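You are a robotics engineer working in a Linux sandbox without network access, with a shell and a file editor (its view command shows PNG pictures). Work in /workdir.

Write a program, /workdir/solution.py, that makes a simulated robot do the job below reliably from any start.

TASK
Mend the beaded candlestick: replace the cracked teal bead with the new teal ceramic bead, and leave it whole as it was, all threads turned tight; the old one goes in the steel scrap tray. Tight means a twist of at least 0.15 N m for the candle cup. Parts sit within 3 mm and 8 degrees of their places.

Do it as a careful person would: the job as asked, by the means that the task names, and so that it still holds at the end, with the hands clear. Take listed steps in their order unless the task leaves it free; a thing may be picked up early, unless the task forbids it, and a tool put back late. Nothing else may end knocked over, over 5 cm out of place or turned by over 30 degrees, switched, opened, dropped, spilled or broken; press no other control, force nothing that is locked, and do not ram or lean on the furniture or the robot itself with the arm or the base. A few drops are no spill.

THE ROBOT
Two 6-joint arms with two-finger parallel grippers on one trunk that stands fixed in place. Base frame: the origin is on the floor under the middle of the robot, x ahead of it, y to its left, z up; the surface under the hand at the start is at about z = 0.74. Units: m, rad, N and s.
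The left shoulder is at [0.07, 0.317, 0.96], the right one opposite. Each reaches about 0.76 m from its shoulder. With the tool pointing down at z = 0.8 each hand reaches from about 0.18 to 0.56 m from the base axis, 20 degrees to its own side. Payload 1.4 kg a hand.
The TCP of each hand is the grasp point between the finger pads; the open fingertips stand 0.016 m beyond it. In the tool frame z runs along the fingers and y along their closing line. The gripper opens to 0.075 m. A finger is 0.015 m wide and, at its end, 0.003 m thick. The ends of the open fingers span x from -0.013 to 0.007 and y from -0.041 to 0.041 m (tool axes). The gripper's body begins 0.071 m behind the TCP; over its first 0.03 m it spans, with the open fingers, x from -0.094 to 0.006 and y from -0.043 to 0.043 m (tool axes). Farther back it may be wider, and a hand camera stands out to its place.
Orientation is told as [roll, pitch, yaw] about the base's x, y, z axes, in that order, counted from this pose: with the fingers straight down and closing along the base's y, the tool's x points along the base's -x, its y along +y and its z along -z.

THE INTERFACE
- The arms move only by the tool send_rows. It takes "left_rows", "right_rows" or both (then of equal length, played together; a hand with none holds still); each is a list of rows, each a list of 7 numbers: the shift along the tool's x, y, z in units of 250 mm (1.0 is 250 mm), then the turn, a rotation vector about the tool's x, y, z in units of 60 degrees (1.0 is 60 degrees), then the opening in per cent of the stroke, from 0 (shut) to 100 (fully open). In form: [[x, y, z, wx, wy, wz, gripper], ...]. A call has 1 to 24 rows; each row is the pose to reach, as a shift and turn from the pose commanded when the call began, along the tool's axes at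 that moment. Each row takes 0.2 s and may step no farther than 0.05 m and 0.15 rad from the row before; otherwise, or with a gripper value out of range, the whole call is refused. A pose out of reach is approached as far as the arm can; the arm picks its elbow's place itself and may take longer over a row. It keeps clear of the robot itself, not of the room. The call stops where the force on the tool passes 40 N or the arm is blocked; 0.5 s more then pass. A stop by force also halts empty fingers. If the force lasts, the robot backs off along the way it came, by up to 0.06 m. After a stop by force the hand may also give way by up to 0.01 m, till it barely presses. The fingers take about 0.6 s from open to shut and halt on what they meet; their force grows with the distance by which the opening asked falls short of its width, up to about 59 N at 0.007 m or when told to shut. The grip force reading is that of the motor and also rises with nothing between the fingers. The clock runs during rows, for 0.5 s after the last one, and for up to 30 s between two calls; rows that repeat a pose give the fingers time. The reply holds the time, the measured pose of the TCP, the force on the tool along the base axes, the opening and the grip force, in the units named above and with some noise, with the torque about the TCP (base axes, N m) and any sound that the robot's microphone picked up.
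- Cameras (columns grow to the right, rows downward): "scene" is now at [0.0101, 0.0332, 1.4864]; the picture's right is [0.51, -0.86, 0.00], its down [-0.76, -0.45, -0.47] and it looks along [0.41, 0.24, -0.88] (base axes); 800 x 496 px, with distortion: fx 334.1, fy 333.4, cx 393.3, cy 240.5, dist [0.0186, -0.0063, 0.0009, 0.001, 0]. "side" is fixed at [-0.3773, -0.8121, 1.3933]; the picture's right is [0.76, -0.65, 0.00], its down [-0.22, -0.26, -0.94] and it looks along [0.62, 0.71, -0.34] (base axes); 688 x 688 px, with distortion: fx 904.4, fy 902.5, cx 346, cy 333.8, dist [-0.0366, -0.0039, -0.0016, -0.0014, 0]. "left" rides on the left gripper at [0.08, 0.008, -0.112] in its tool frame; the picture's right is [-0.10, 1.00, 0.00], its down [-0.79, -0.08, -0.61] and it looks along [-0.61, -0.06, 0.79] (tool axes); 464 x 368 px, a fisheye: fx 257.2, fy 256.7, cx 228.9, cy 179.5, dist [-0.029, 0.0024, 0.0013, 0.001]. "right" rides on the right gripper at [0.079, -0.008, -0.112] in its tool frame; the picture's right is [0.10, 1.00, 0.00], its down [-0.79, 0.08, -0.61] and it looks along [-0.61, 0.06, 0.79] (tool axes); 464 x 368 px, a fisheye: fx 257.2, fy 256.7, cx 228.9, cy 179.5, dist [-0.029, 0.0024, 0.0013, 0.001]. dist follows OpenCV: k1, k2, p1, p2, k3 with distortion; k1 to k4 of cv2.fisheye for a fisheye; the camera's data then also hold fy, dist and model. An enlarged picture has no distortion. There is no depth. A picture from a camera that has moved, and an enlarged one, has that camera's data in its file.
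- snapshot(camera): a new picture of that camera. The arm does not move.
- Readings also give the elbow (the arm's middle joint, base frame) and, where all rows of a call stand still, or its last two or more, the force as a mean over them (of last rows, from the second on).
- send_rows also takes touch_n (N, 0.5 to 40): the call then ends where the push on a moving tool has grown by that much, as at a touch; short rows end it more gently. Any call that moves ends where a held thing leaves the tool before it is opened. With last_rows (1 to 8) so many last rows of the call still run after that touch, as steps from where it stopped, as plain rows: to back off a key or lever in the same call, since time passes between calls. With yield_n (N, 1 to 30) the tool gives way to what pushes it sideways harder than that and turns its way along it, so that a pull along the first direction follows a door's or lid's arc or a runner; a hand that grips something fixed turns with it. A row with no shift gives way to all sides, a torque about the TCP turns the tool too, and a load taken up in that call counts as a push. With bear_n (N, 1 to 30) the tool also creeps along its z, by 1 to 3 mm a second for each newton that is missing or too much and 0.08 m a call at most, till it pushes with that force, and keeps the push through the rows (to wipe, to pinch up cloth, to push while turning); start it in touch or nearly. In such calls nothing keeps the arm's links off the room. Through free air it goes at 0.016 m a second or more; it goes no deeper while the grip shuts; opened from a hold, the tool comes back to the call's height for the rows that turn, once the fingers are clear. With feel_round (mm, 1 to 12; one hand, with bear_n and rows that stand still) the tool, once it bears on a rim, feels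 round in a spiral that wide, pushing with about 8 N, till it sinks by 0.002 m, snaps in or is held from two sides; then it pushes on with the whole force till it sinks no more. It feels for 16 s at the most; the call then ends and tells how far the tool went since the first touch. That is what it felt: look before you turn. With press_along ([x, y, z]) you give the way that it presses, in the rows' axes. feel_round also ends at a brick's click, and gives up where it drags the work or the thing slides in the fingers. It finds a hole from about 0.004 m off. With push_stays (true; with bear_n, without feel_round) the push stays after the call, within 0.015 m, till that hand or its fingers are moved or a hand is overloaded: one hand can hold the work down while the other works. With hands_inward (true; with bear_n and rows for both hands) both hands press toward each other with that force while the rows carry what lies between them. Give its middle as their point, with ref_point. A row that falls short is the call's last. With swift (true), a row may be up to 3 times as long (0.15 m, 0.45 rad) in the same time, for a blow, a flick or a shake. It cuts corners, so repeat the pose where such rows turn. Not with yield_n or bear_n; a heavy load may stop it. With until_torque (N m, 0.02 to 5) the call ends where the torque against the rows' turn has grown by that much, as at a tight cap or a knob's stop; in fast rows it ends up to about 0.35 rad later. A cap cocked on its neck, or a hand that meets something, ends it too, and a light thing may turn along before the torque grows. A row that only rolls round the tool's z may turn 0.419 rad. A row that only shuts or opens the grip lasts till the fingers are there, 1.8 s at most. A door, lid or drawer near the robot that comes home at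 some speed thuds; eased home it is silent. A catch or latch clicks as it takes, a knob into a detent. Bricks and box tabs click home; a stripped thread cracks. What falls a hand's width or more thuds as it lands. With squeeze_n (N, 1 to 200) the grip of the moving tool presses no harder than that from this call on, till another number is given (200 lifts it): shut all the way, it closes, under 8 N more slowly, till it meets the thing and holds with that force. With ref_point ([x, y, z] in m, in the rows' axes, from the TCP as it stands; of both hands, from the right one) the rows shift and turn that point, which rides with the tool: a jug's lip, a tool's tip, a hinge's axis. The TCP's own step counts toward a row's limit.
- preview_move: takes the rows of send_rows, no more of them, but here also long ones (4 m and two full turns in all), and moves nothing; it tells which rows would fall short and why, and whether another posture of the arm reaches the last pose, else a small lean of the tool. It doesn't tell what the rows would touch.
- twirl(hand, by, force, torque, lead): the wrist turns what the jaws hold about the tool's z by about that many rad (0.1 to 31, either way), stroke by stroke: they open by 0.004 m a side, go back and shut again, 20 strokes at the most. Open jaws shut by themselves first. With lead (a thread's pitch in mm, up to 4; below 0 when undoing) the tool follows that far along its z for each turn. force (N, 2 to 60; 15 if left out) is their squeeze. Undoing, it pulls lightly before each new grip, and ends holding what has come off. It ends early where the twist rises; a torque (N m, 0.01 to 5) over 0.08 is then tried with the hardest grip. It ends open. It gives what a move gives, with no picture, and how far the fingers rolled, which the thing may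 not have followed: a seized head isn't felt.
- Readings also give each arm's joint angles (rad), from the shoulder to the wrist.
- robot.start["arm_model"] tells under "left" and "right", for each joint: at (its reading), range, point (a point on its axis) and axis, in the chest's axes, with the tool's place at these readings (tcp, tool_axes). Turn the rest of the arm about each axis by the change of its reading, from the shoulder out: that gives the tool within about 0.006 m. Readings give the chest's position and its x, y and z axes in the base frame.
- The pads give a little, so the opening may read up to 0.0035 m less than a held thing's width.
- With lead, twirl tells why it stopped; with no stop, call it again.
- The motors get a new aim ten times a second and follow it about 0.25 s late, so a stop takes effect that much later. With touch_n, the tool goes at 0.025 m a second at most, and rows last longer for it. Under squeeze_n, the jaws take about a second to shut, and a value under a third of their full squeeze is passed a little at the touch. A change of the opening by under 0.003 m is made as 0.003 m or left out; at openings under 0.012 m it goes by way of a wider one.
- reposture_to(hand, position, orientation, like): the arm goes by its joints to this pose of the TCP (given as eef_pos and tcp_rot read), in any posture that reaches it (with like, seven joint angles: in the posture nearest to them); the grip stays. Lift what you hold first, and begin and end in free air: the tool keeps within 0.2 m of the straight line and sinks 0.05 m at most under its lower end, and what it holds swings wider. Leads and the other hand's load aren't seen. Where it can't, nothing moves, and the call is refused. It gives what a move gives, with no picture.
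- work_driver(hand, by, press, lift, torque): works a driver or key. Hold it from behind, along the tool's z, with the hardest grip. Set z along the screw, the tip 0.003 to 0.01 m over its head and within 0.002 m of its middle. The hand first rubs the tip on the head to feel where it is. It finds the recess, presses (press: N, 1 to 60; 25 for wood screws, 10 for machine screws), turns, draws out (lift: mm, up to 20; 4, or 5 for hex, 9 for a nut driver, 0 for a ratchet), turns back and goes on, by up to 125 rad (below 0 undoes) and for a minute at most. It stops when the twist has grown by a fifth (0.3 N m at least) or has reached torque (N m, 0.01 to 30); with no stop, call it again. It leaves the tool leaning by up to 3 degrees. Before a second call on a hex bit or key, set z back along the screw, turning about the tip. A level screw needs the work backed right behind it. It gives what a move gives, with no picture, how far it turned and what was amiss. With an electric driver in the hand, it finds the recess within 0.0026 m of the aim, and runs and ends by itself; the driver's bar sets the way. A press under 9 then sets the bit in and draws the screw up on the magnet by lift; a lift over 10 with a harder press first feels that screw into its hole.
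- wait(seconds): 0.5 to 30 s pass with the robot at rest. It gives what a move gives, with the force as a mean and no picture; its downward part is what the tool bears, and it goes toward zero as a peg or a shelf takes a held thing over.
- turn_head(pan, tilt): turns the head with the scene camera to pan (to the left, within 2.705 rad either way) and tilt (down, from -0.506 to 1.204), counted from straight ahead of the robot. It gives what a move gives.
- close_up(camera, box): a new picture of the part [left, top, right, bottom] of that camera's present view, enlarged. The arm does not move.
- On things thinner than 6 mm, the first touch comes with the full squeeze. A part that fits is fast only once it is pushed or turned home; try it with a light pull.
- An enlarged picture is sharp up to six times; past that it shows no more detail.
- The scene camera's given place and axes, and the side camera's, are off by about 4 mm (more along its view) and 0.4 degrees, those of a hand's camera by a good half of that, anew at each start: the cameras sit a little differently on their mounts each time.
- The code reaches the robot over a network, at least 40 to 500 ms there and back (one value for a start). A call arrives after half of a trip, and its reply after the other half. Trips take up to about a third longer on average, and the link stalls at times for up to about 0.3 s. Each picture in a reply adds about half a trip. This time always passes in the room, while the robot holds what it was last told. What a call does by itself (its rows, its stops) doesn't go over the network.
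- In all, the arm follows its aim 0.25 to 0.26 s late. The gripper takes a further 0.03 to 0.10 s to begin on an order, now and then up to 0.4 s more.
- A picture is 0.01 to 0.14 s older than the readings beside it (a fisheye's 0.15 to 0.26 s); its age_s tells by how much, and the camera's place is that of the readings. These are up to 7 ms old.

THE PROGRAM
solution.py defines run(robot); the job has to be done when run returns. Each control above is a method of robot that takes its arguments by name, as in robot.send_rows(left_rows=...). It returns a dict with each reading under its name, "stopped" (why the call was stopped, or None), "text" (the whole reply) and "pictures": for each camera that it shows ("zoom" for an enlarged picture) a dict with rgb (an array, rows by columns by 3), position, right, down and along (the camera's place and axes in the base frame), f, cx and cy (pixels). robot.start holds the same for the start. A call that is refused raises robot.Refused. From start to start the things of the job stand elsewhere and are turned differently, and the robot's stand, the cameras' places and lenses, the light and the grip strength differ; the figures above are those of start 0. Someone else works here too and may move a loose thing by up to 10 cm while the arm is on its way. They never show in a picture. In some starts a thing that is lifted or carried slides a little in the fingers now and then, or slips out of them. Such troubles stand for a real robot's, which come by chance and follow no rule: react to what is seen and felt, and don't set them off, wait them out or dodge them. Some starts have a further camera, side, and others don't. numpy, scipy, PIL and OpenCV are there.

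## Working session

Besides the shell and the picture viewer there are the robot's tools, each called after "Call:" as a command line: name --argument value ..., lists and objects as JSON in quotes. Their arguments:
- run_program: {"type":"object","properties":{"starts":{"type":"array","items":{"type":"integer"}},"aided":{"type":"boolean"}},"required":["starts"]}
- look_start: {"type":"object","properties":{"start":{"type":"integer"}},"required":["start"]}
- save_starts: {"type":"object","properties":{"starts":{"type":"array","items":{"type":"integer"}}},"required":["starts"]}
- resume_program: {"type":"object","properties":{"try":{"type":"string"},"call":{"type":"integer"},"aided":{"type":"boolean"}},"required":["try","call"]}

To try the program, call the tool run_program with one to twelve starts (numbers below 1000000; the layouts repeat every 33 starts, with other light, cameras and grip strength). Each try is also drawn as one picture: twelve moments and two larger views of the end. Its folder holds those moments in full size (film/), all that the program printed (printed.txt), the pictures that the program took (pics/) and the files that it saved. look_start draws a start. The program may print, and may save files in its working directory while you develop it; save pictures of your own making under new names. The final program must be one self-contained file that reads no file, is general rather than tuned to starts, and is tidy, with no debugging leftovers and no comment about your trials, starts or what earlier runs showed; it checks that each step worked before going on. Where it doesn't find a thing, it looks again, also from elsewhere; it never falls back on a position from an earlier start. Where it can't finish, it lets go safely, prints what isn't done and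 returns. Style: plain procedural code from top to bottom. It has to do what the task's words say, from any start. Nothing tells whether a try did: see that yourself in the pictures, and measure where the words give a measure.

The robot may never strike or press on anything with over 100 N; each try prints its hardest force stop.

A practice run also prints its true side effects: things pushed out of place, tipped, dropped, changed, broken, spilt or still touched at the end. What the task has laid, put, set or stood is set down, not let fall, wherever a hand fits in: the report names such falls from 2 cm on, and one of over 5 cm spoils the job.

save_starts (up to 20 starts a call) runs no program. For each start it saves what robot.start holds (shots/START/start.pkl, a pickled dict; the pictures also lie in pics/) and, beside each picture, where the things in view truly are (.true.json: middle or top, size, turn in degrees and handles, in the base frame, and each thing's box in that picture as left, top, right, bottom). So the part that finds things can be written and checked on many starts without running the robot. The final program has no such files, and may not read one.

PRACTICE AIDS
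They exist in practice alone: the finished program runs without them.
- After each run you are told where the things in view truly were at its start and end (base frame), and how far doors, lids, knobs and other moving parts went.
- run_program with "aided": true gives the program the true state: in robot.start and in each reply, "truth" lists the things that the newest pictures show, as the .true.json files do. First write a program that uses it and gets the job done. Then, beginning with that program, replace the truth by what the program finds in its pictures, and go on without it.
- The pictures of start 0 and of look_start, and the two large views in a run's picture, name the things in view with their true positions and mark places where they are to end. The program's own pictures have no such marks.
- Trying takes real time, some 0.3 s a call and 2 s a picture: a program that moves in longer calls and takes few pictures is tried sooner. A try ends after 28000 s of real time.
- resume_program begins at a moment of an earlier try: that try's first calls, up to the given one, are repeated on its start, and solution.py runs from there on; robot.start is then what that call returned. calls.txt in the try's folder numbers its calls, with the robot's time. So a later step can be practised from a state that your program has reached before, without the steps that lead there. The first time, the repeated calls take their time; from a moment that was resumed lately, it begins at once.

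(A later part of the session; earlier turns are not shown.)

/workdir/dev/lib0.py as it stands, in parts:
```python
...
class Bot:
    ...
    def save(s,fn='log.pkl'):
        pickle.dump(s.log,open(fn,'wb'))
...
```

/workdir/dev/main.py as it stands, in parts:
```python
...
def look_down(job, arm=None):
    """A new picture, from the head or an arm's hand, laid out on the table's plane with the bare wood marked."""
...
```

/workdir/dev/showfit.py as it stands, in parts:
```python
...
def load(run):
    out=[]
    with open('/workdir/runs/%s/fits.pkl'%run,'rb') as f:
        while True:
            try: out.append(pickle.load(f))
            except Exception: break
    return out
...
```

```bash
cd /workdir; cat dev/src/5_steps.py
```

```text
# ---------------------------------------------------------------- picking and placing

def open_gap(name):
    return min(PARTS[name].width + 0.018, STROKE)


def loose_grip(job, name, spot, axes):
    """The TCP's place and the opening for taking a loose part. One that lies is taken at its waist."""
    if name not in job.lying:
        return grip_point(spot, PARTS[name].tip, axes), open_gap(name)
    part_axes = job.lying[name]
    waist = base_place(name, spot, part_axes) + part_axes[:, 2] * PARTS[name].waist
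    return grip_point(spot, waist[2] - spot[2] - 0.01, axes), width_across(name, part_axes, axes) + 0.016


def pick_up(arm, name, axes):
    """Take a part from the table, homing in on it with the hand's camera.

    Returns False if it rests otherwise than was thought, so that the grip has to be planned anew.
    """
    job, shape = arm.job, part_shape(name)
    spot, part_axes = job.loose[name], job.lying.get(name, np.eye(3))
    dbg.log('== pick', name, arm.name, np.round(spot * 1000), np.round(yaw_and_lean(axes), 2), np.round(part_axes[:, 2], 2))  #DEV
    take_turn(arm)
    tcp, gap = loose_grip(job, name, spot, axes)
    travel(arm, tcp + UP * HOVER, axes, gap)
    if arm.tips is None:
        find_fingertips(arm)
    rise = 0.002 if arm.sightings else 0.008
    found = fit_resting(hand_zoom(arm, extent(shape, spot), 0.025), name, spot, 0.025, rise)
    if found is None:
        raise Mishap(f"the {name} part is not where it was")
    note_part(job, name, found)
    dbg.log('   at', np.round(spot_of(name, found) * 1000, 1), np.round(found.axes[:, 2], 2))  #DEV
    if tilt_of(name, job.lying.get(name, np.eye(3))[:, 2] @ part_axes) > 0.25 or apart(job.loose[name], spot) > 0.025:
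        return False
    tcp = loose_grip(job, name, spot_of(name, found), axes)[0]
    if apart(tcp, pose(arm)[0]) > 0.004:
        move(arm, np.r_[tcp[:2], pose(arm)[0][2]], axes)
    settle(arm, tcp + UP * 0.012, axes, 0.004)
    pic = hand_zoom(arm, extent(shape, found.place, found.axes), 0.006)
    found = fit(pic, shape, found.place, found.axes, reach=0.006, rise=rise, tilt=0.03)
    dbg.log('   at', np.round(spot_of(name, found) * 1000, 1), np.round(found.axes[:, 2], 2))  #DEV
    if not is_part(pic, name, found, 0.33):
        raise Mishap(f"the {name} part is not where it was")
    settle(arm, loose_grip(job, name, spot_of(name, found), axes)[0], axes, 0.0015)
    shut(arm, name, found.place, found.axes if name in job.lying else np.eye(3))
    del job.loose[name]
    return True


def set_down(arm, place, axes):
    """Lower the held part onto a place until it bears there, and let it go."""
    job, name = arm.job, arm.held
    dbg.log('== set', name, arm.name, np.round(place * 1000), np.round(yaw_and_lean(axes), 2))  #DEV
    travel(arm, grip_point(place, PARTS[name].tip, axes) + UP * HOVER, axes)
    see_held(arm, hand_zoom(arm, held_extent(arm), 0.012))
    points = held_extent(arm)
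    lowest = min(points[:, 2].min(), extent(finger_shape(arm.width), *pose(arm))[:, 2].min() - 0.001)
    goal = pose(arm)[0] + place - np.r_[points.mean(0)[:2], lowest]
    move(arm, goal + UP * 0.008, axes, 0.015)
    move(arm, goal - UP * 0.001, axes, 0.004)
    job.loose[name], job.lying[name] = place, axes @ arm.grasp[1]
    if tilt_of(name, job.lying[name][:, 2]) < (STANDING if name == "cup" else 0.8):
        del job.lying[name]
    release(arm, arm.width + 0.012)
    move(arm, goal + UP * 0.05, axes, 0.015)


def tilts_left(name, held_axis):
    """For each lean of the hand, the tilt of a part that has this axis in the tool frame."""
    return np.array([tilt_of(name, facing(0.0, lean) @ held_axis) for lean in SWINGS])


def put_by(arm, taker):
    """Stand the held part as upright as may be on a free place where the taker's upright hand can have it."""
    job, name = arm.job, arm.held
    part, onward = PARTS[name], job.tray[0] if name == "old" else job.stick

    def cost(places):
        distance = polar(taker, places)[1]
        awkward = np.maximum(0, distance - 0.41) + np.maximum(0, 0.28 - distance) + np.maximum(0, 0.28 - places[:, 0])
        crowding = sum(np.maximum(0, 0.1 - apart(places, other)) for other in job.loose.values())
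        hemmed = np.maximum(0, 0.08 - room_at(job, places))
        way = (apart(places, pose(arm)[0]) + apart(places, onward)) / 2
        usable = (apart(places, job.stick) > 0.11) & (distance < 0.47) & (places[:, 0] > 0.23)
        usable &= polar(arm, places)[1] < 0.6
        return np.where(usable, way + 3 * crowding + 2 * awkward + 2 * hemmed, np.inf)

    places = free_places(job, part.radius, cost)
    for k in np.argsort(tilts_left(name, arm.grasp[1][:, 2]) + 0.1 * np.abs(SWINGS))[:4]:
        for place in places:
            axes = best_grip(arm, [place], part.tip, arm.width + 0.012, leans=[SWINGS[k]])
            if axes is not None and best_grip(taker, [place], part.tip, open_gap(name)) is not None:
                return set_down(arm, place, axes)
    raise Stuck(f"there is no room to set the {name} part down")


def bring(taker, name):
    """Take a part that lies on its side, or is out of the taker's upright reach, and stand it on a better place."""
    job, plans = taker.job, []
    spot, axis = job.loose[name], job.lying.get(name, np.eye(3))[:, 2]
    for arm in job.arms:
        bearing, twists = polar(arm, spot)[0], TWISTS
        if abs(axis[2]) < 0.94:
            twists = np.arctan2(axis[1], axis[0]) - bearing + np.arange(-4, 5) * np.pi / 2
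        for axes in [facing(bearing + twist, lean) for twist in twists if abs(twist) < 1.75 for lean in SWINGS]:
            yaw, lean = yaw_and_lean(axes)
            cost = (tilts_left(name, axes.T @ axis).min() + 0.2 * abs(lean) + 0.02 * abs(yaw - bearing)
                    + 0.15 * (arm is not job.worker) + 0.3 * times_failed(job, spot, axes))
            plans.append((cost, arm, axes))
    columns = obstacles(job, name)
    for least in (0.005, -0.005):
        for _, arm, axes in sorted(plans, key=lambda plan: plan[0]):
            tcp, gap = loose_grip(job, name, spot, axes)
            if room_for(arm, columns, tcp, axes, gap) > least:
                if pick_up(arm, name, axes):
                    put_by(arm, taker)
                return
    raise Stuck(f"no hand reaches the {name} part")


def fetch(arm, name):
    """Take a loose part with the hand upright, or else bring that a step nearer. Returns whether it is held."""
    job = arm.job
    axes = None if name in job.lying else best_grip(arm, [job.loose[name]], PARTS[name].tip, open_gap(name), name)
    if axes is None:
        bring(arm, name)
        return False
    return pick_up(arm, name, axes)


def tray_place(arm):
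    """A place in the tray and tool axes with which this arm gets the old bead there, or None."""
    middle, tray_axes = arm.job.tray
    toward = tray_axes.T @ np.r_[arm.points[0, :2] - middle[:2], 0]
    for room, leans in (([0, 0, 0], LEANS[:4]), ([0.02, 0.012, 0], LEANS), ([0, 0, 0], LEANS[4:])):
        place = middle + tray_axes @ np.clip(toward, np.negative(room), room) + UP * 0.002
        axes = best_grip(arm, [place], PARTS["old"].tip, PARTS["old"].width + 0.012, "old", leans)
        if axes is not None:
            return place, axes
    return None


def tray_arm(job):
    """The arm that takes the old bead to the tray."""
    for arm in sorted(job.arms, key=lambda arm: arm is not job.worker):
        if tray_place(arm):
            return arm
    raise Stuck("no hand reaches the tray")


def put_in_tray(arm):
    """Set the held bead down in the tray, or where the other arm can take it there."""
    job = arm.job
    if tray_arm(job) is arm:
        place, axes = tray_place(arm)
        travel(arm, *way_up(arm, grip_point(place, PARTS["old"].tip, axes), axes)[1])
        if not spot_tray(job, look_down(job, arm)):
            raise Mishap("the tray is not where it was")
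    if tray_arm(job) is arm:
        set_down(arm, *tray_place(arm))
    else:
        put_by(arm, tray_arm(job))


# ---------------------------------------------------------------- the whole candlestick

def shift_stick(arm, goal):
    """Carry the whole candlestick by its cup, just clear of the table."""
    job, cup_base = arm.job, seat(arm.job.stack[:-1])
    dbg.log('== shift stick', np.round(job.stick * 1000), np.round(goal * 1000))  #DEV
    tip = cup_base + PARTS["cup"].tip
    axes = best_grip(arm, [job.stick, goal], tip, open_gap("cup"), "stick", LEANS)
    if axes is None:
        raise Stuck("the hand does not reach the candlestick")
    take_turn(arm)
    travel(arm, grip_point(job.stick, tip, axes) + UP * 0.04, axes, STROKE)
    if arm.tips is None:
        find_fingertips(arm)
    for height in (0.012, 0.0):
        found = look_at_whole_stick(arm)[1]
        cup = found.place + found.axes[:, 2] * cup_base
        job.stick = cup - UP * cup_base
        settle(arm, grip_point(job.stick, tip, axes) + UP * height, axes, 0.004 if height else 0.0015)
    shut(arm, "cup", cup)
    job.home = job.stick if job.home is None else job.home
    start, shift = pose(arm)[0], np.r_[(goal - job.stick)[:2], 0]
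    move(arm, start + UP * 0.02, axes, 0.005)
    sag, sagging = pose(arm)[0] - start - UP * 0.02, pose(arm)[1]
    move(arm, start + shift + UP * 0.01, axes, 0.01)
    move(arm, start + shift, axes, 0.003)
    move(arm, start + shift + sag, sagging, 0.003)   # the arm springs back as the table takes the weight
    job.stick = job.stick + shift
    release(arm, STROKE)
    move(arm, start + shift + UP * 0.04, axes, 0.015)
    found = look_at_whole_stick(arm)[1]
    job.stick = found.place + (found.axes[:, 2] - UP) * cup_base


def bring_near(arm):
    """Bring the candlestick to where the upright hand can work over it."""
    job = arm.job

    def cost(places):
        distance = polar(arm, places)[1]
        crowding = sum(np.maximum(0, 0.13 - apart(places, other)) for other in job.loose.values())
        usable = (distance < WORK_RADIUS - 0.012) & (distance > 0.27) & (places[:, 0] > 0.26)
        return np.where(usable, apart(places, job.stick) + crowding, np.inf)

    columns = obstacles(job, "stick")
    for place in free_places(job, 0.05, cost, "stick"):
        way = np.linspace(job.stick, place, 12)[3:]
        if (apart(way[:, None], columns) - columns[:, 2]).min() > 0.06:
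            return shift_stick(arm, place)
    raise Stuck("there is no room for the candlestick within reach")


def learn_arm(arm):
    """Calibrate the arm on the candlestick, seen with the wrist rolled three ways, and tie it to the map there."""
    job, mapped = arm.job, arm.job.stick
    take_turn(arm)
    arm.offsets, arm.sightings = np.zeros(6), []
    for twist in (0.0, 1.1, -1.1):
        travel(arm, job.stick + UP * 0.215, over_rod(arm, twist + 0.6 * spare_twist(job)), STROKE)
        if arm.tips is None:
            find_fingertips(arm)
        pic, found = look_at_whole_stick(arm)
        point = found.place + 0.12 * found.axes[:, 2] - pic["position"]
        arm.sightings.append((read_pose(arm), camera_axes(pic) @ point, camera_axes(pic) @ found.axes[:, 2]))
        job.stick, misfit = calibrate(arm)
    if arm.tips is None or misfit > 2:
        arm.tips = None
        raise Mishap("the views of the candlestick do not agree")
    arm.shift = np.clip(mapped - job.stick, -0.02, 0.02) * [1, 1, 0]
    job.stick, job.table, job.learnt = job.stick + arm.shift, job.stick[2], True


# ---------------------------------------------------------------- on the rod

def over_rod(arm, twist):
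    """Tool axes for work on the rod."""
    return facing(polar(arm, arm.job.stick)[0] + twist)


def spare_twist(job):
    """A wrist roll that changes with each mishap at the candlestick, so that the next try has another view."""
    return (0.0, 0.5, -0.5)[sum(apart(place, job.stick) < 0.03 for place, _ in job.shunned) % 3]


def see_top_part(arm, name, height, reach=0.008):
    """Look at the candlestick and at the part whose base is at about this height on its rod."""
    job = arm.job
    stick = extent(stick_shape([]), job.stick)
    pic = hand_zoom(arm, np.r_[stick, extent(part_shape(name), job.stick + UP * height)], reach)
    foot = see_stick(arm, pic, reach, raised(PARTS[name].solids, height))
    found = fit(pic, part_shape(name), foot + UP * height, reach=0.005, tilt=0.01)
    dbg.log('   top', name, np.round((found.place - foot) * 1000, 2), 'expected %.1f' % (height * 1000))  #DEV
    is_there = apart(found.place, foot) < 0.004 and abs(found.place[2] - foot[2] - height) < 0.005
    return found.place if is_part(pic, name, found) and is_there else None


def see_cup(arm, reach=0.008):
    """The cup's place on the rod. Its height over the foot's base is noted."""
    place = see_top_part(arm, "cup", arm.job.cup_height, reach)
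    if place is None:
        raise Mishap("the cup is not on the rod")
    arm.job.cup_height = place[2] - arm.job.stick[2]
    return place


def twist_to(arm, tcp, twist, rise=0.0, step=0.2, **options):
    """Roll the hand about the upright through tcp. Returns whether it was stopped early."""
    start, end = yaw_and_lean(pose(arm)[1])[0], polar(arm, tcp)[0] + twist
    count = int(np.clip(np.ceil(abs(end - start) / step), 1, 24))
    end = start + np.clip(end - start, -count * step, count * step)
    stopped = play(arm, [(tcp + UP * rise * k / count, facing(start + (end - start) * k / count))
                         for k in range(1, count + 1)], **options)
    if "bear_n" in options and not stopped:
        play(arm, [pose(arm)] * 5, bear_n=1)
    return stopped


def regrip_cup(arm, twist):
    """Let the cup go, roll the wrist back and take it anew. Returns the cup's height on the rod."""
    job, tip = arm.job, PARTS["cup"].tip
    if arm.held:
        release(arm, open_gap("cup"))
        clear = grip_point(job.stick + UP * job.cup_height, tip + 0.004, FINGERS_DOWN)
        move(arm, clear)
        twist_to(arm, clear, twist, step=0.3, swift=True)
    else:
        take_turn(arm)
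        travel(arm, job.stick + UP * CRUISE, over_rod(arm, twist), STROKE)
        move(arm, grip_point(see_cup(arm, 0.025), tip + 0.004, FINGERS_DOWN), over_rod(arm, twist), 0.015)
    place = see_cup(arm)
    settle(arm, grip_point(place, tip, FINGERS_DOWN), over_rod(arm, twist), 0.002)
    shut(arm, "cup", place)
    return job.cup_height


def unscrew_cup(arm):
    """Undo the cup stroke by stroke until it lifts off. While it is tight, the foot is pressed onto the table."""
    lead, heights = PITCH * HALF_TWIST / np.pi, []
    for _ in range(24):
        heights.append(regrip_cup(arm, -HALF_TWIST))
        if heights[-1] > THREAD_START - 0.0001 and lifts_off(arm, heights[-1]):
            return
        loose = heights[-1] > heights[0] + 0.0002 or heights[-1] > THREAD_START - 0.004
        dbg.log('unscrew', len(heights), '%.2f' % (heights[-1] * 1000), loose)  #DEV
        stopped = twist_to(arm, pose(arm)[0], HALF_TWIST, lead, **({"until_torque": 0.08} if loose else {"bear_n": 15}))
        stalled = loose and len(heights) > 1 and heights[-1] < heights[-2] + 0.2 * lead
        if (stopped or stalled or heights[-1] + lead > THREAD_START - 0.0001) and lifts_off(arm, heights[-1] + lead):
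            return
    raise Stuck("the cup does not come off")


def lifts_off(arm, height):
    """Try the cup with a light pull. If the foot would come along, set it back without a push to the side."""
    start = pose(arm)[0]
    move(arm, start + UP * 0.007, step=0.003)
    went = pose(arm)[0] - start
    if went[2] > 0.002 and ROD_TOP + see_over_rod(arm)[2] > height + 0.0015:
        return True
    move(arm, pose(arm)[0] + np.r_[went[:2], -0.007], step=0.003)
    return False


def grip_on_rod(arm, name):
    """Take the top bead of the stack, low ones so high up that the rod stays clear of the palm."""
    job, axes = arm.job, over_rod(arm, spare_twist(arm.job))
    height = seat(job.stack[:-1])
    tip = max(PARTS[name].tip, ROD_TOP - PALM - FINGERTIP - height + 0.001)
    take_turn(arm)
    travel(arm, job.stick + UP * 0.19, axes, open_gap(name))
    for reach, above in ((0.025, 0.012), (0.006, 0.0)):
        place = see_top_part(arm, name, height, reach)
        if place is None:
            raise Mishap(f"the {name} part is not on the rod")
        place[2] = job.stick[2] + height
        if apart(place, pose(arm)[0]) > 0.004:
            move(arm, np.r_[place[:2], pose(arm)[0][2]], axes)
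        settle(arm, grip_point(place, tip, axes) + UP * above, axes, 0.004 if above else 0.0015)
    shut(arm, name, place)


def take_off(arm):
    """Take the top part off the rod: the old bead to the tray, the others to a place near by."""
    job, name = arm.job, arm.job.stack[-1]
    dbg.log('== take off', name)  #DEV
    if name == "cup":
        unscrew_cup(arm)
    else:
        grip_on_rod(arm, name)
    job.stack.pop()
    move(arm, np.r_[pose(arm)[0][:2], job.table + CRUISE - 0.005], step=0.012)
    if name == "old":
        put_in_tray(arm)
    else:
        put_by(arm, arm)


def see_over_rod(arm):
    """How far the held part's base is from the top of the rod."""
    job = arm.job
    pic = hand_zoom(arm, np.r_[extent(stick_shape([]), job.stick), held_extent(arm)], 0.015)
    found = see_held(arm, pic)
    if found is None or found.axes[2, 2] < np.cos(0.1):
        raise Mishap(f"the {arm.held} part does not sit straight in the fingers")
    grown = [s + [0.003, 0] for s in PARTS[arm.held].solids]
    foot = see_stick(arm, pic, 0.022, raised(grown, found.place[2] - job.stick[2]))
    dbg.log('   over', np.round((found.place - foot - UP * ROD_TOP) * 1000, 1))  #DEV
    return found.place - foot - UP * ROD_TOP


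def onto_rod(arm, axes, depth):
    """Line the held part up over the rod and lower it by so much onto it."""
    job = arm.job
    travel(arm, job.stick + UP * (ROD_TOP + 0.016) - axes @ arm.grasp[0], axes)
    for nudge in (0.0, 0.0, 0.0015, -0.0015):
        aim = axes[:, 0] * nudge + UP * 0.006
        for _ in range(4):
            miss = see_over_rod(arm) - aim
            if np.linalg.norm(miss[:2]) < 0.001 and abs(miss[2]) < 0.011:
                break
            move(arm, pose(arm)[0] - miss, axes)
            miss = np.zeros(3)
        hover = pose(arm)[0] - miss
        move(arm, hover - UP * (0.006 + depth), axes, 0.003)
        miss = see_over_rod(arm)
        if miss[2] < -0.003 and np.linalg.norm(miss[:2]) < 0.004:
            return miss
        move(arm, hover + UP * 0.003, axes)
    raise Mishap(f"the {arm.held} part does not go onto the rod")


def put_on(arm):
    """Lower the held part down the rod to its seat. The cup stays in the hand, on its thread."""
    job, name = arm.job, arm.held
    dbg.log('== put on', name)  #DEV
    if name == "cup":
        onto_rod(arm, over_rod(arm, HALF_TWIST), ROD_TOP - THREAD_START + 0.001)
        job.stack.append(name)
        job.cup_height = THREAD_START
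        return
    axes, height = over_rod(arm, spare_twist(job)), seat(job.stack)
    miss = onto_rod(arm, axes, 0.008)
    goal = pose(arm)[0] - miss + UP * (height - ROD_TOP)
    goal[2] = max(goal[2], job.stick[2] + ROD_TOP - PALM)
    move(arm, goal + UP * 0.004, axes, 0.012)
    move(arm, goal, axes, 0.004)
    job.lost, job.loose[name] = name, job.stick
    release(arm, arm.width + 0.012)
    move(arm, np.r_[goal[:2], job.table + 0.19], axes, 0.02)
    if not found_on_rod(arm):
        raise Mishap(f"the {name} part has not come to its seat")


def found_on_rod(arm):
    """Look whether the part that last left the fingers sits on the rod, and if so add it to the stack."""
    job, name = arm.job, arm.job.lost
    height = THREAD_START if name == "cup" else seat(job.stack)
    if see_top_part(arm, name, height, 0.015) is None:
        return False
    job.stack.append(name)
    del job.loose[name]
    job.lost, job.cup_height = None, THREAD_START
    return True


def screw_tight(arm):
    """Run the cup down its thread, and tighten it while pressing the foot onto the table."""
    job, lead = arm.job, PITCH * HALF_TWIST / np.pi
    home, heights = seat(job.stack[:-1]), []
    for _ in range(30):
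        heights.append(job.cup_height if arm.held and not heights else regrip_cup(arm, HALF_TWIST))
        dbg.log('screw', len(heights), '%.2f' % (heights[-1] * 1000))  #DEV
        if len(heights) > 5 and heights[-1] > heights[-5] - lead:
            break
        tcp = pose(arm)[0]
        if heights[-1] > home + lead + 0.0007:
            twist_to(arm, tcp, -HALF_TWIST, -lead - 0.0005, until_torque=0.15)
        elif twist_to(arm, tcp, -HALF_TWIST, -lead, 0.1, until_torque=TIGHT, bear_n=20) and is_tight(arm, home):
            job.tight = True
            release(arm, open_gap("cup"))
            move(arm, job.stick + UP * CRUISE, step=0.015)
            return
    raise Mishap("the cup does not run down its thread and get tight")


def is_tight(arm, home):
    """With a new grip, a tight cup at its seat stops a slow turn almost at once."""
    height = regrip_cup(arm, 0.6)
    start = yaw_and_lean(pose(arm)[1])[0]  #DEV
    stopped = twist_to(arm, pose(arm)[0], -0.6, step=0.05, until_torque=TIGHT - 0.05, bear_n=20)
    dbg.log('tight?', '%.2f' % (height * 1000), stopped, 'turned %.2f' % (start - yaw_and_lean(pose(arm)[1])[0]))  #DEV
    return stopped and abs(height - home) < 0.0012


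# ---------------------------------------------------------------- the job

def empty_hand(arm):
    """Get the hand off the candlestick, and stand what it holds on the table."""
    job = arm.job
    if arm.held == "cup" and "cup" in job.stack:
        move(arm, np.r_[pose(arm)[0][:2], job.table + job.cup_height + arm.grasp[0][2]], step=0.004)
        release(arm, STROKE)
    if job.stick is not None and apart(pose(arm)[0], job.stick) < 0.03:
        move(arm, np.r_[pose(arm)[0][:2], max(pose(arm)[0][2], job.table + CRUISE)], step=0.012)
    if arm.held:
        put_by(arm, arm)


def take_stock(job):
    """At the start and after a mishap: empty the hands, and look afresh where everything is."""
    for arm in job.arms:
        empty_hand(arm)
    if job.lost and apart(job.loose[job.lost], job.stick) < 0.05:
        take_turn(job.worker)
        travel(job.worker, job.stick + UP * CRUISE, over_rod(job.worker, spare_twist(job)), STROKE)
        found_on_rod(job.worker)
    find_things(job)
    if not job.learnt and job.home is None:
        job.worker = min(job.arms, key=lambda arm: polar(arm, job.stick)[1])
    job.unsure = False


def next_step(job):
    """Do what the state of the job calls for."""
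    arm = job.worker
    if job.unsure:
        take_stock(job)
    elif job.stack == BROKEN and polar(arm, job.stick)[1] > WORK_RADIUS + 0.012 * job.learnt:
        bring_near(arm)
    elif not job.learnt:
        learn_arm(arm)
    elif "old" in job.stack:
        take_off(arm)
    elif not scrapped(job):
        arm = tray_arm(job)
        if fetch(arm, "old"):
            put_in_tray(arm)
    elif job.stack != MENDED:
        if fetch(arm, MENDED[len(job.stack)]):
            put_on(arm)
    elif not job.tight:
        screw_tight(arm)
        dbg.measure_twist(job, arm, globals())  #DEV
    elif job.home is not None:
        if apart(job.stick, job.home) > 0.015:
            shift_stick(arm, np.r_[job.home[:2], job.table])
        job.home = None
    else:
        find_things(job)
        job.done = scrapped(job)


def give_up(job, reason):
    """Set down what is held, take the hands away, and tell what is left to do."""
    for arm in job.arms:
        for step in (empty_hand, tuck):
            try:
                step(arm)
            except (Mishap, Stuck) as trouble:
                print(f"The {arm.name} hand could not get clear: {trouble}.")
    left = ["the cracked bead is not in the tray"] * (not scrapped(job))
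    left += ["the candlestick is not rebuilt with the new bead"] * (job.stack != MENDED)
    left += ["the cup is not tight"] * (not job.tight)
    print(f"Not done, because {reason}: {', '.join(left) or 'the last check is open'}.")
    dbg.log('!! STUCK', reason)  #DEV


def run(robot):
    job, mishaps = new_job(robot), 0
    dbg.begin(job, globals())  #DEV
    for _ in range(MOST_STEPS):
        try:
            next_step(job)
        except Stuck as trouble:
            return give_up(job, trouble)
        except Mishap as mishap:
            dbg.log('!! MISHAP', mishap)  #DEV
            mishaps += 1
            if mishaps > MOST_MISHAPS:
                return give_up(job, mishap)
            print(f"Looking again, because {mishap}.")
            job.unsure, job.shunned = True, job.shunned + ([job.aim] if job.aim else [])
        if job.done:
            return print("Done: the new bead is on, the cup is tight and the cracked bead is in the tray.")
    return give_up(job, "it takes too many steps")
```

```bash
cd /workdir; ls runs | tail -20; for r in runs/023_*; do echo == $r; grep -a -n "^spot spacer\|TRUE brass spacer \[\|test drop\|MISHAP\|STUCK" $r/log.txt | cut -c1-150 | tail -40; done; cat dev/t_survey.py; cat dev/showfit.py | head -40
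```

```text
020_start13
020_start25
020_start28
020_start7
021_start25
021_start3
021_start30
021_start7
022_start13
022_start2
022_start25
022_start28
022_start3
022_start5
022_start6
022_start9
023_start0
023_start27
023_start4
023_start5
== runs/023_start0
607:!! MISHAP the spacer part is not where it was
623:spot spacer [459. 635. 739.] 1 [458.7 634.8 739.7]
631:!! MISHAP the spacer part is not where it was
647:spot spacer [459. 635. 739.] 1 [458.8 634.9 739.7]
655:!! MISHAP the spacer part is not where it was
671:spot spacer [459. 635. 739.] 1 [458.7 634.8 739.7]
679:!! MISHAP the spacer part is not where it was
695:spot spacer [459. 635. 739.] 1 [458.7 634.8 739.7]
703:!! MISHAP the spacer part is not where it was
719:spot spacer [459. 635. 739.] 1 [458.7 634.8 739.7]
727:!! MISHAP the spacer part is not where it was
743:spot spacer [459. 635. 739.] 1 [458.7 634.8 739.7]
751:!! MISHAP the spacer part is not where it was
767:spot spacer [459. 635. 739.] 1 [458.7 634.8 739.7]
775:!! MISHAP the spacer part is not where it was
791:spot spacer [459. 635. 739.] 1 [458.7 634.9 739.7]
799:!! MISHAP the spacer part is not where it was
815:spot spacer [459. 635. 739.] 1 [458.8 634.9 739.7]
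823:!! MISHAP the spacer part is not where it was
839:spot spacer [459. 635. 739.] 1 [458.7 634.9 739.7]
847:!! MISHAP the spacer part is not where it was
863:spot spacer [459. 635. 739.] 1 [458.7 634.9 739.7]
871:!! MISHAP the spacer part is not where it was
887:spot spacer [459. 635. 739.] 1 [458.7 634.8 739.7]
895:!! MISHAP the spacer part is not where it was
911:spot spacer [459. 635. 739.] 1 [458.7 634.8 739.7]
919:!! MISHAP the spacer part is not where it was
935:spot spacer [459. 635. 739.] 1 [458.7 634.8 739.7]
943:!! MISHAP the spacer part is not where it was
959:spot spacer [459. 635. 739.] 1 [458.8 634.9 739.7]
967:!! MISHAP the spacer part is not where it was
983:spot spacer [459. 635. 739.] 1 [458.7 634.8 739.7]
991:!! MISHAP the spacer part is not where it was
1007:spot spacer [459. 635. 739.] 1 [458.7 634.9 739.7]
1015:!! MISHAP the spacer part is not where it was
1031:spot spacer [459. 635. 739.] 1 [458.6 634.7 739.6]
1039:!! MISHAP the spacer part is not where it was
1055:spot spacer [459. 635. 739.] 1 [458.7 634.8 739.7]
1063:!! MISHAP the spacer part is not where it was
1065:!! STUCK the spacer part is not where it was
== runs/023_start27
6:      TRUE brass spacer [ 0.458 -0.021  0.793] tilt 0 yaw -124.0
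40:      TRUE brass spacer [ 0.379 -0.083  0.793] tilt 0 yaw -125.0
202:   (test drop)
206:!! MISHAP the cup part slipped out of the fingers
236:   (test drop)
240:!! MISHAP the white part slipped out of the fingers
277:   (test drop)
281:!! MISHAP the red part slipped out of the fingers
319:   (test drop)
323:!! MISHAP the spacer part slipped out of the fingers
343:spot spacer [414. -45. 741.] 73 None
346:spot spacer [900. 474. 741.] 73 None
349:spot spacer [370. -42. 741.] 73 [381.8 -34.9 740.6]
365:   (test drop)
369:!! MISHAP the old part slipped out of the fingers
390:spot spacer [382. -35. 741.] 1 [381.9 -34.9 740.5]
545:!! STUCK no hand reaches the spacer part
== runs/023_start4
573:spot spacer [355.  14. 739.] 1 [356.1  17.2 738.7]
660:!! MISHAP the spacer part is not where it was
680:spot spacer [285.  35. 739.] 1 None
683:spot spacer [345. 174. 739.] 70 None
686:spot spacer [796. 615. 739.] 70 None
689:spot spacer [ 831. -310.  739.] 70 None
692:spot spacer [380. 112. 739.] 70 None
695:spot spacer [571. 409. 739.] 70 None
698:spot spacer [873. -10. 739.] 70 None
701:spot spacer [285.  35. 739.] 1 None
704:spot spacer [347. 176. 739.] 79 None
707:spot spacer [ 826. -181.  739.] 79 None
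710:spot spacer [ 833. -307.  739.] 79 None
713:spot spacer [814. 533. 739.] 79 None
716:spot spacer [801. 620. 739.] 79 None
719:spot spacer [571. 402. 739.] 79 None
722:spot spacer [285.  35. 739.] 1 None
725:spot spacer [340. 171. 739.] 89 None
728:spot spacer [ 819. -184.  739.] 89 None
731:spot spacer [794. 612. 739.] 89 None
734:spot spacer [380. 111. 739.] 89 None
737:spot spacer [ 829. -313.  739.] 89 None
740:spot spacer [568. 404. 739.] 89 None
744:spot spacer [285.  35. 739.] 1 None
747:spot spacer [353. 172. 739.] 61 None
750:spot spacer [338.  98. 739.] 61 None
753:spot spacer [547. 204. 739.] 61 None
756:spot spacer [417. 393. 739.] 61 None
759:spot spacer [569. 396. 739.] 61 None
762:spot spacer [565. 359. 739.] 61 None
766:spot spacer [285.  35. 739.] 1 None
769:spot spacer [312. 110. 739.] 68 None
772:spot spacer [669.  -1. 739.] 68 None
775:spot spacer [352. 169. 739.] 68 None
778:spot spacer [263. -40. 739.] 68 [266.4 -44.1 738.7]
920:!! MISHAP the cup part is not where it was
956:!! MISHAP the cup part is not where it was
992:!! MISHAP the cup part is not where it was
1028:!! MISHAP the cup part is not where it was
1064:!! MISHAP the cup part is not where it was
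== runs/023_start5
5:      TRUE brass spacer [0.451 0.18  0.793] tilt 0 yaw -99.0
42:      TRUE brass spacer [0.422 0.178 0.793] tilt 0 yaw -99.0
195:   (test drop)
199:!! MISHAP the cup part slipped out of the fingers
227:   (test drop)
231:!! MISHAP the white part slipped out of the fingers
262:   (test drop)
266:!! MISHAP the red part slipped out of the fingers
300:   (test drop)
304:!! MISHAP the spacer part slipped out of the fingers
324:spot spacer [422. 221. 740.] 60 None
327:spot spacer [402. 387. 740.] 60 None
330:spot spacer [526. 260. 740.] 60 [529.6 258.5 739.9]
347:   (test drop)
351:!! MISHAP the old part slipped out of the fingers
372:spot spacer [530. 259. 740.] 1 [529.7 258.5 739.9]
381:!! MISHAP the old part is not where it was
401:spot spacer [530. 259. 740.] 1 [529.7 258.5 739.9]
438:!! MISHAP the old part is not where it was
458:spot spacer [530. 259. 740.] 1 [529.7 258.5 739.9]
661:!! MISHAP the white part is not where it was
679:!! MISHAP the white part is not where it was
1097:      TRUE brass spacer [0.448 0.18  0.793] tilt 0 yaw -97.0
import sys,glob,json,types,numpy as np,cv2
sys.path.insert(0,'/workdir/dev')
import main as M, dbg
from PIL import Image
def first_pic(run):
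    f=sorted([f for f in glob.glob(run+'/pics/*_scene.png') if '/000_' not in f])[0]
    p=json.load(open(f[:-3]+'json')); p={k:(np.array(v) if k in('position','right','down','along') else v) for k,v in p.items()}
    p['rgb']=np.array(Image.open(f).convert('RGB')); return p
runs=sys.argv[1:]
tiles=[]
for run in runs:
    p=first_pic(run)
    job=types.SimpleNamespace(table=.74,moved_at=0,now={'t':9})
    M.call=lambda job,c,**k:{'pictures':{'scene':p}}
    v=M.look_down(job); M.map_bench(job,v); M.spot_tray(job,v)
    o=np.ascontiguousarray(dbg.N['map']); cv2.putText(o,run.split('/')[-1],(5,300),0,.6,(255,255,255),1); tiles.append(cv2.resize(o,None,fx=.8,fy=.8,interpolation=cv2.INTER_AREA))
n=4; tiles+=[np.zeros_like(tiles[0])]*(-len(tiles)%n)
Image.fromarray(np.vstack([np.hstack(tiles[i:i+n]) for i in range(0,len(tiles),n)])).save('/workdir/dev/m.png')
"""showfit.py run:call[:k] ... -> dev/m.png with guess (red) and result (green) outlines"""
import sys,pickle,cv2,numpy as np
sys.path.insert(0,'/workdir/dev')
import main as M
from PIL import Image
def load(run):
    out=[]
    with open('/workdir/runs/%s/fits.pkl'%run,'rb') as f:
        while True:
            try: out.append(pickle.load(f))
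            except Exception: break
    return out
def pic_of(run,rec):
    import glob
    calls=[l.split() for l in open('/workdir/runs/%s/calls.txt'%run) if l[0].isdigit()]
    k=sum(c[3] in('close_up','snapshot') for c in calls[:rec['call']])
    c=sorted([f for f in glob.glob('/workdir/runs/%s/pics/*.png'%run) if '/000_' not in f],key=lambda f:int(f.split('/')[-1].split('_')[0]))[k-1:]
    p=dict(rec['pic']); p['rgb']=np.array(Image.open(c[0]).convert('RGB')); return p
if __name__=='__main__':
    tiles=[]; cache={}
    for a in sys.argv[1:]:
        run,call=a.split(':')[:2]; call=int(call)
        recs=[r for r in cache.setdefault(run,None) or load(run) if r['call']==call]
        if not recs: print('none',a); continue
        p=pic_of(run,recs[0]); im=p['rgb'].copy()
        for r in recs:
            o,_=M.outline(p,r['shape'],r['guess'],r['guess_axes'])
            for u,v in M.project(p,o+r['guess'])[::2]: cv2.circle(im,(int(u),int(v)),0,(255,0,0),-1)
            for (u,v),w in zip(r['pixels'],r['worth']): cv2.circle(im,(int(u),int(v)),1,(0,255,0) if w>0.4 else (255,0,255),-1)
        im=cv2.resize(im,(464,464)); cv2.putText(im,a+' '+' '.join('%.2f'%r['score'] for r in recs),(4,14),0,0.45,(255,255,0),1); tiles.append(im)
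    n=min(4,len(tiles)); tiles+=[np.zeros_like(tiles[0])]*(-len(tiles)%n)
    Image.fromarray(np.vstack([np.hstack(tiles[i:i+n]) for i in range(0,len(tiles),n)])).save('/workdir/dev/m.png')
```

```bash
cd /workdir; cat > dev/t_diff.py <<'EOF'
import sys,glob,json,types,re,numpy as np,cv2
sys.path.insert(0,'/workdir/dev')
import main as M, dbg
from PIL import Image
def pics(run):
    calls=[l.split() for l in open(run+'/calls.txt') if l[0].isdigit()]
    nums=[(int(c[0].rstrip('.:')),c[3]) for c in calls if c[3] in('close_up','snapshot')]
    files=sorted([f for f in glob.glob(run+'/pics/*.png') if '/000_' not in f],key=lambda f:int(f.split('/')[-1].split('_')[0]))
    for (n,kind),f in zip(nums,files):
        if f.endswith('_scene.png'):
            p=json.load(open(f[:-3]+'json')); p={k:(np.array(v) if k in('position','right','down','along') else v) for k,v in p.items()}
            p['rgb']=np.array(Image.open(f).convert('RGB')); yield n,p
def view_of(job,p):
    M.call=lambda job,c,**k:{'pictures':{'scene':p}}
    return M.look_down(job)
if __name__=='__main__':
    tiles=[]
    for a in sys.argv[1:]:
        run,ks=a.split(':'); job=types.SimpleNamespace(table=.74,moved_at=0,now={'t':9})
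        ps=list(pics('runs/'+run)); print(run,[(i,n,round(float(np.arctan2(p['along'][1],p['along'][0])),2)) for i,(n,p) in enumerate(ps)][:30])
        v0=view_of(job,ps[0][1])
        for k in map(int,ks.split(',')):
            v=view_of(job,ps[k][1]); d=np.clip(np.linalg.norm(v.top.astype(float)-v0.top,axis=2)*3,0,255).astype(np.uint8)
            tiles.append(np.vstack([v.top[::-1,::-1],np.dstack([d[::-1,::-1]]*3)]))
    Image.fromarray(np.hstack(tiles)).save('dev/m.png')
EOF
head -5 runs/023_start4/calls.txt; python3 dev/t_diff.py 023_start4:1 023_start27:1 023_start0:1
```

```text
1 4.0 s send_rows
2 8.5 s send_rows
3 9.9 s turn_head
4 10.5 s snapshot
5 11.6 s close_up
023_start4 [(0, 4, -0.0), (1, 102, -0.0), (2, 112, 0.3), (3, 128, -0.0), (4, 142, 0.3), (5, 162, -0.0), (6, 175, 0.3), (7, 192, -0.0), (8, 211, 0.3), (9, 226, -0.3), (10, 261, -0.0), (11, 282, 0.3), (12, 334, 0.0), (13, 348, 0.3), (14, 357, -0.3), (15, 451, 0.0), (16, 462, 0.3), (17, 468, 0.0), (18, 479, 0.3), (19, 485, 0.0), (20, 496, 0.3), (21, 502, 0.0), (22, 523, 0.0), (23, 683, 0.0)]
023_start27 [(0, 5, -0.0), (1, 127, -0.0), (2, 147, -0.0), (3, 169, -0.0), (4, 192, -0.0), (5, 216, -0.0), (6, 225, 0.3), (7, 229, -0.3)]
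023_start0 [(0, 3, 0.0), (1, 114, 0.0), (2, 133, 0.0), (3, 156, 0.0), (4, 177, 0.0), (5, 199, 0.0), (6, 261, 0.0), (7, 272, 0.0), (8, 283, 0.0), (9, 294, 0.0), (10, 305, 0.0), (11, 316, 0.0), (12, 327, 0.0), (13, 338, 0.0), (14, 349, 0.0), (15, 360, 0.0), (16, 371, 0.0), (17, 382, 0.0), (18, 393, 0.0), (19, 404, 0.0), (20, 415, 0.0), (21, 426, 0.0), (22, 437, 0.0), (23, 448, 0.0), (24, 459, 0.0), (25, 470, 0.0), (26, 481, 0.0), (27, 492, 0.0), (28, 503, 0.0), (29, 514, 0.0)]
```

```bash
cd /workdir; python3 dev/t_diff.py 023_start4:7,8 023_start27:4 >/dev/null; grep -a "TRUE brass spacer hi" runs/023_start4/log.txt | head -20;  grep -a "TRUE brass spacer hi" runs/023_start27/log.txt | head -20
```

```text
      TRUE brass spacer hi [0.335 0.139 0.836] tilt 0 yaw -107.0
      TRUE brass spacer hi [0.346 0.02  0.746] tilt 0 yaw -108.0
      TRUE brass spacer hi [0.278 0.04  0.805] tilt 1 yaw -136.0
      TRUE brass spacer hi [ 0.259 -0.041  0.746] tilt 0 yaw -136.0
      TRUE brass spacer hi [0.334 0.14  0.915] tilt 0 yaw -112.0
      TRUE brass spacer hi [0.336 0.138 0.904] tilt 1 yaw -113.0
      TRUE brass spacer hi [0.334 0.139 0.892] tilt 0 yaw -112.0
      TRUE brass spacer hi [0.335 0.138 0.836] tilt 0 yaw -112.0
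      TRUE brass spacer hi [ 0.458 -0.021  0.836] tilt 0 yaw -124.0
      TRUE brass spacer hi [ 0.379 -0.083  0.836] tilt 0 yaw -125.0
      TRUE brass spacer hi [ 0.385 -0.206  0.746] tilt 0 yaw -124.0
```

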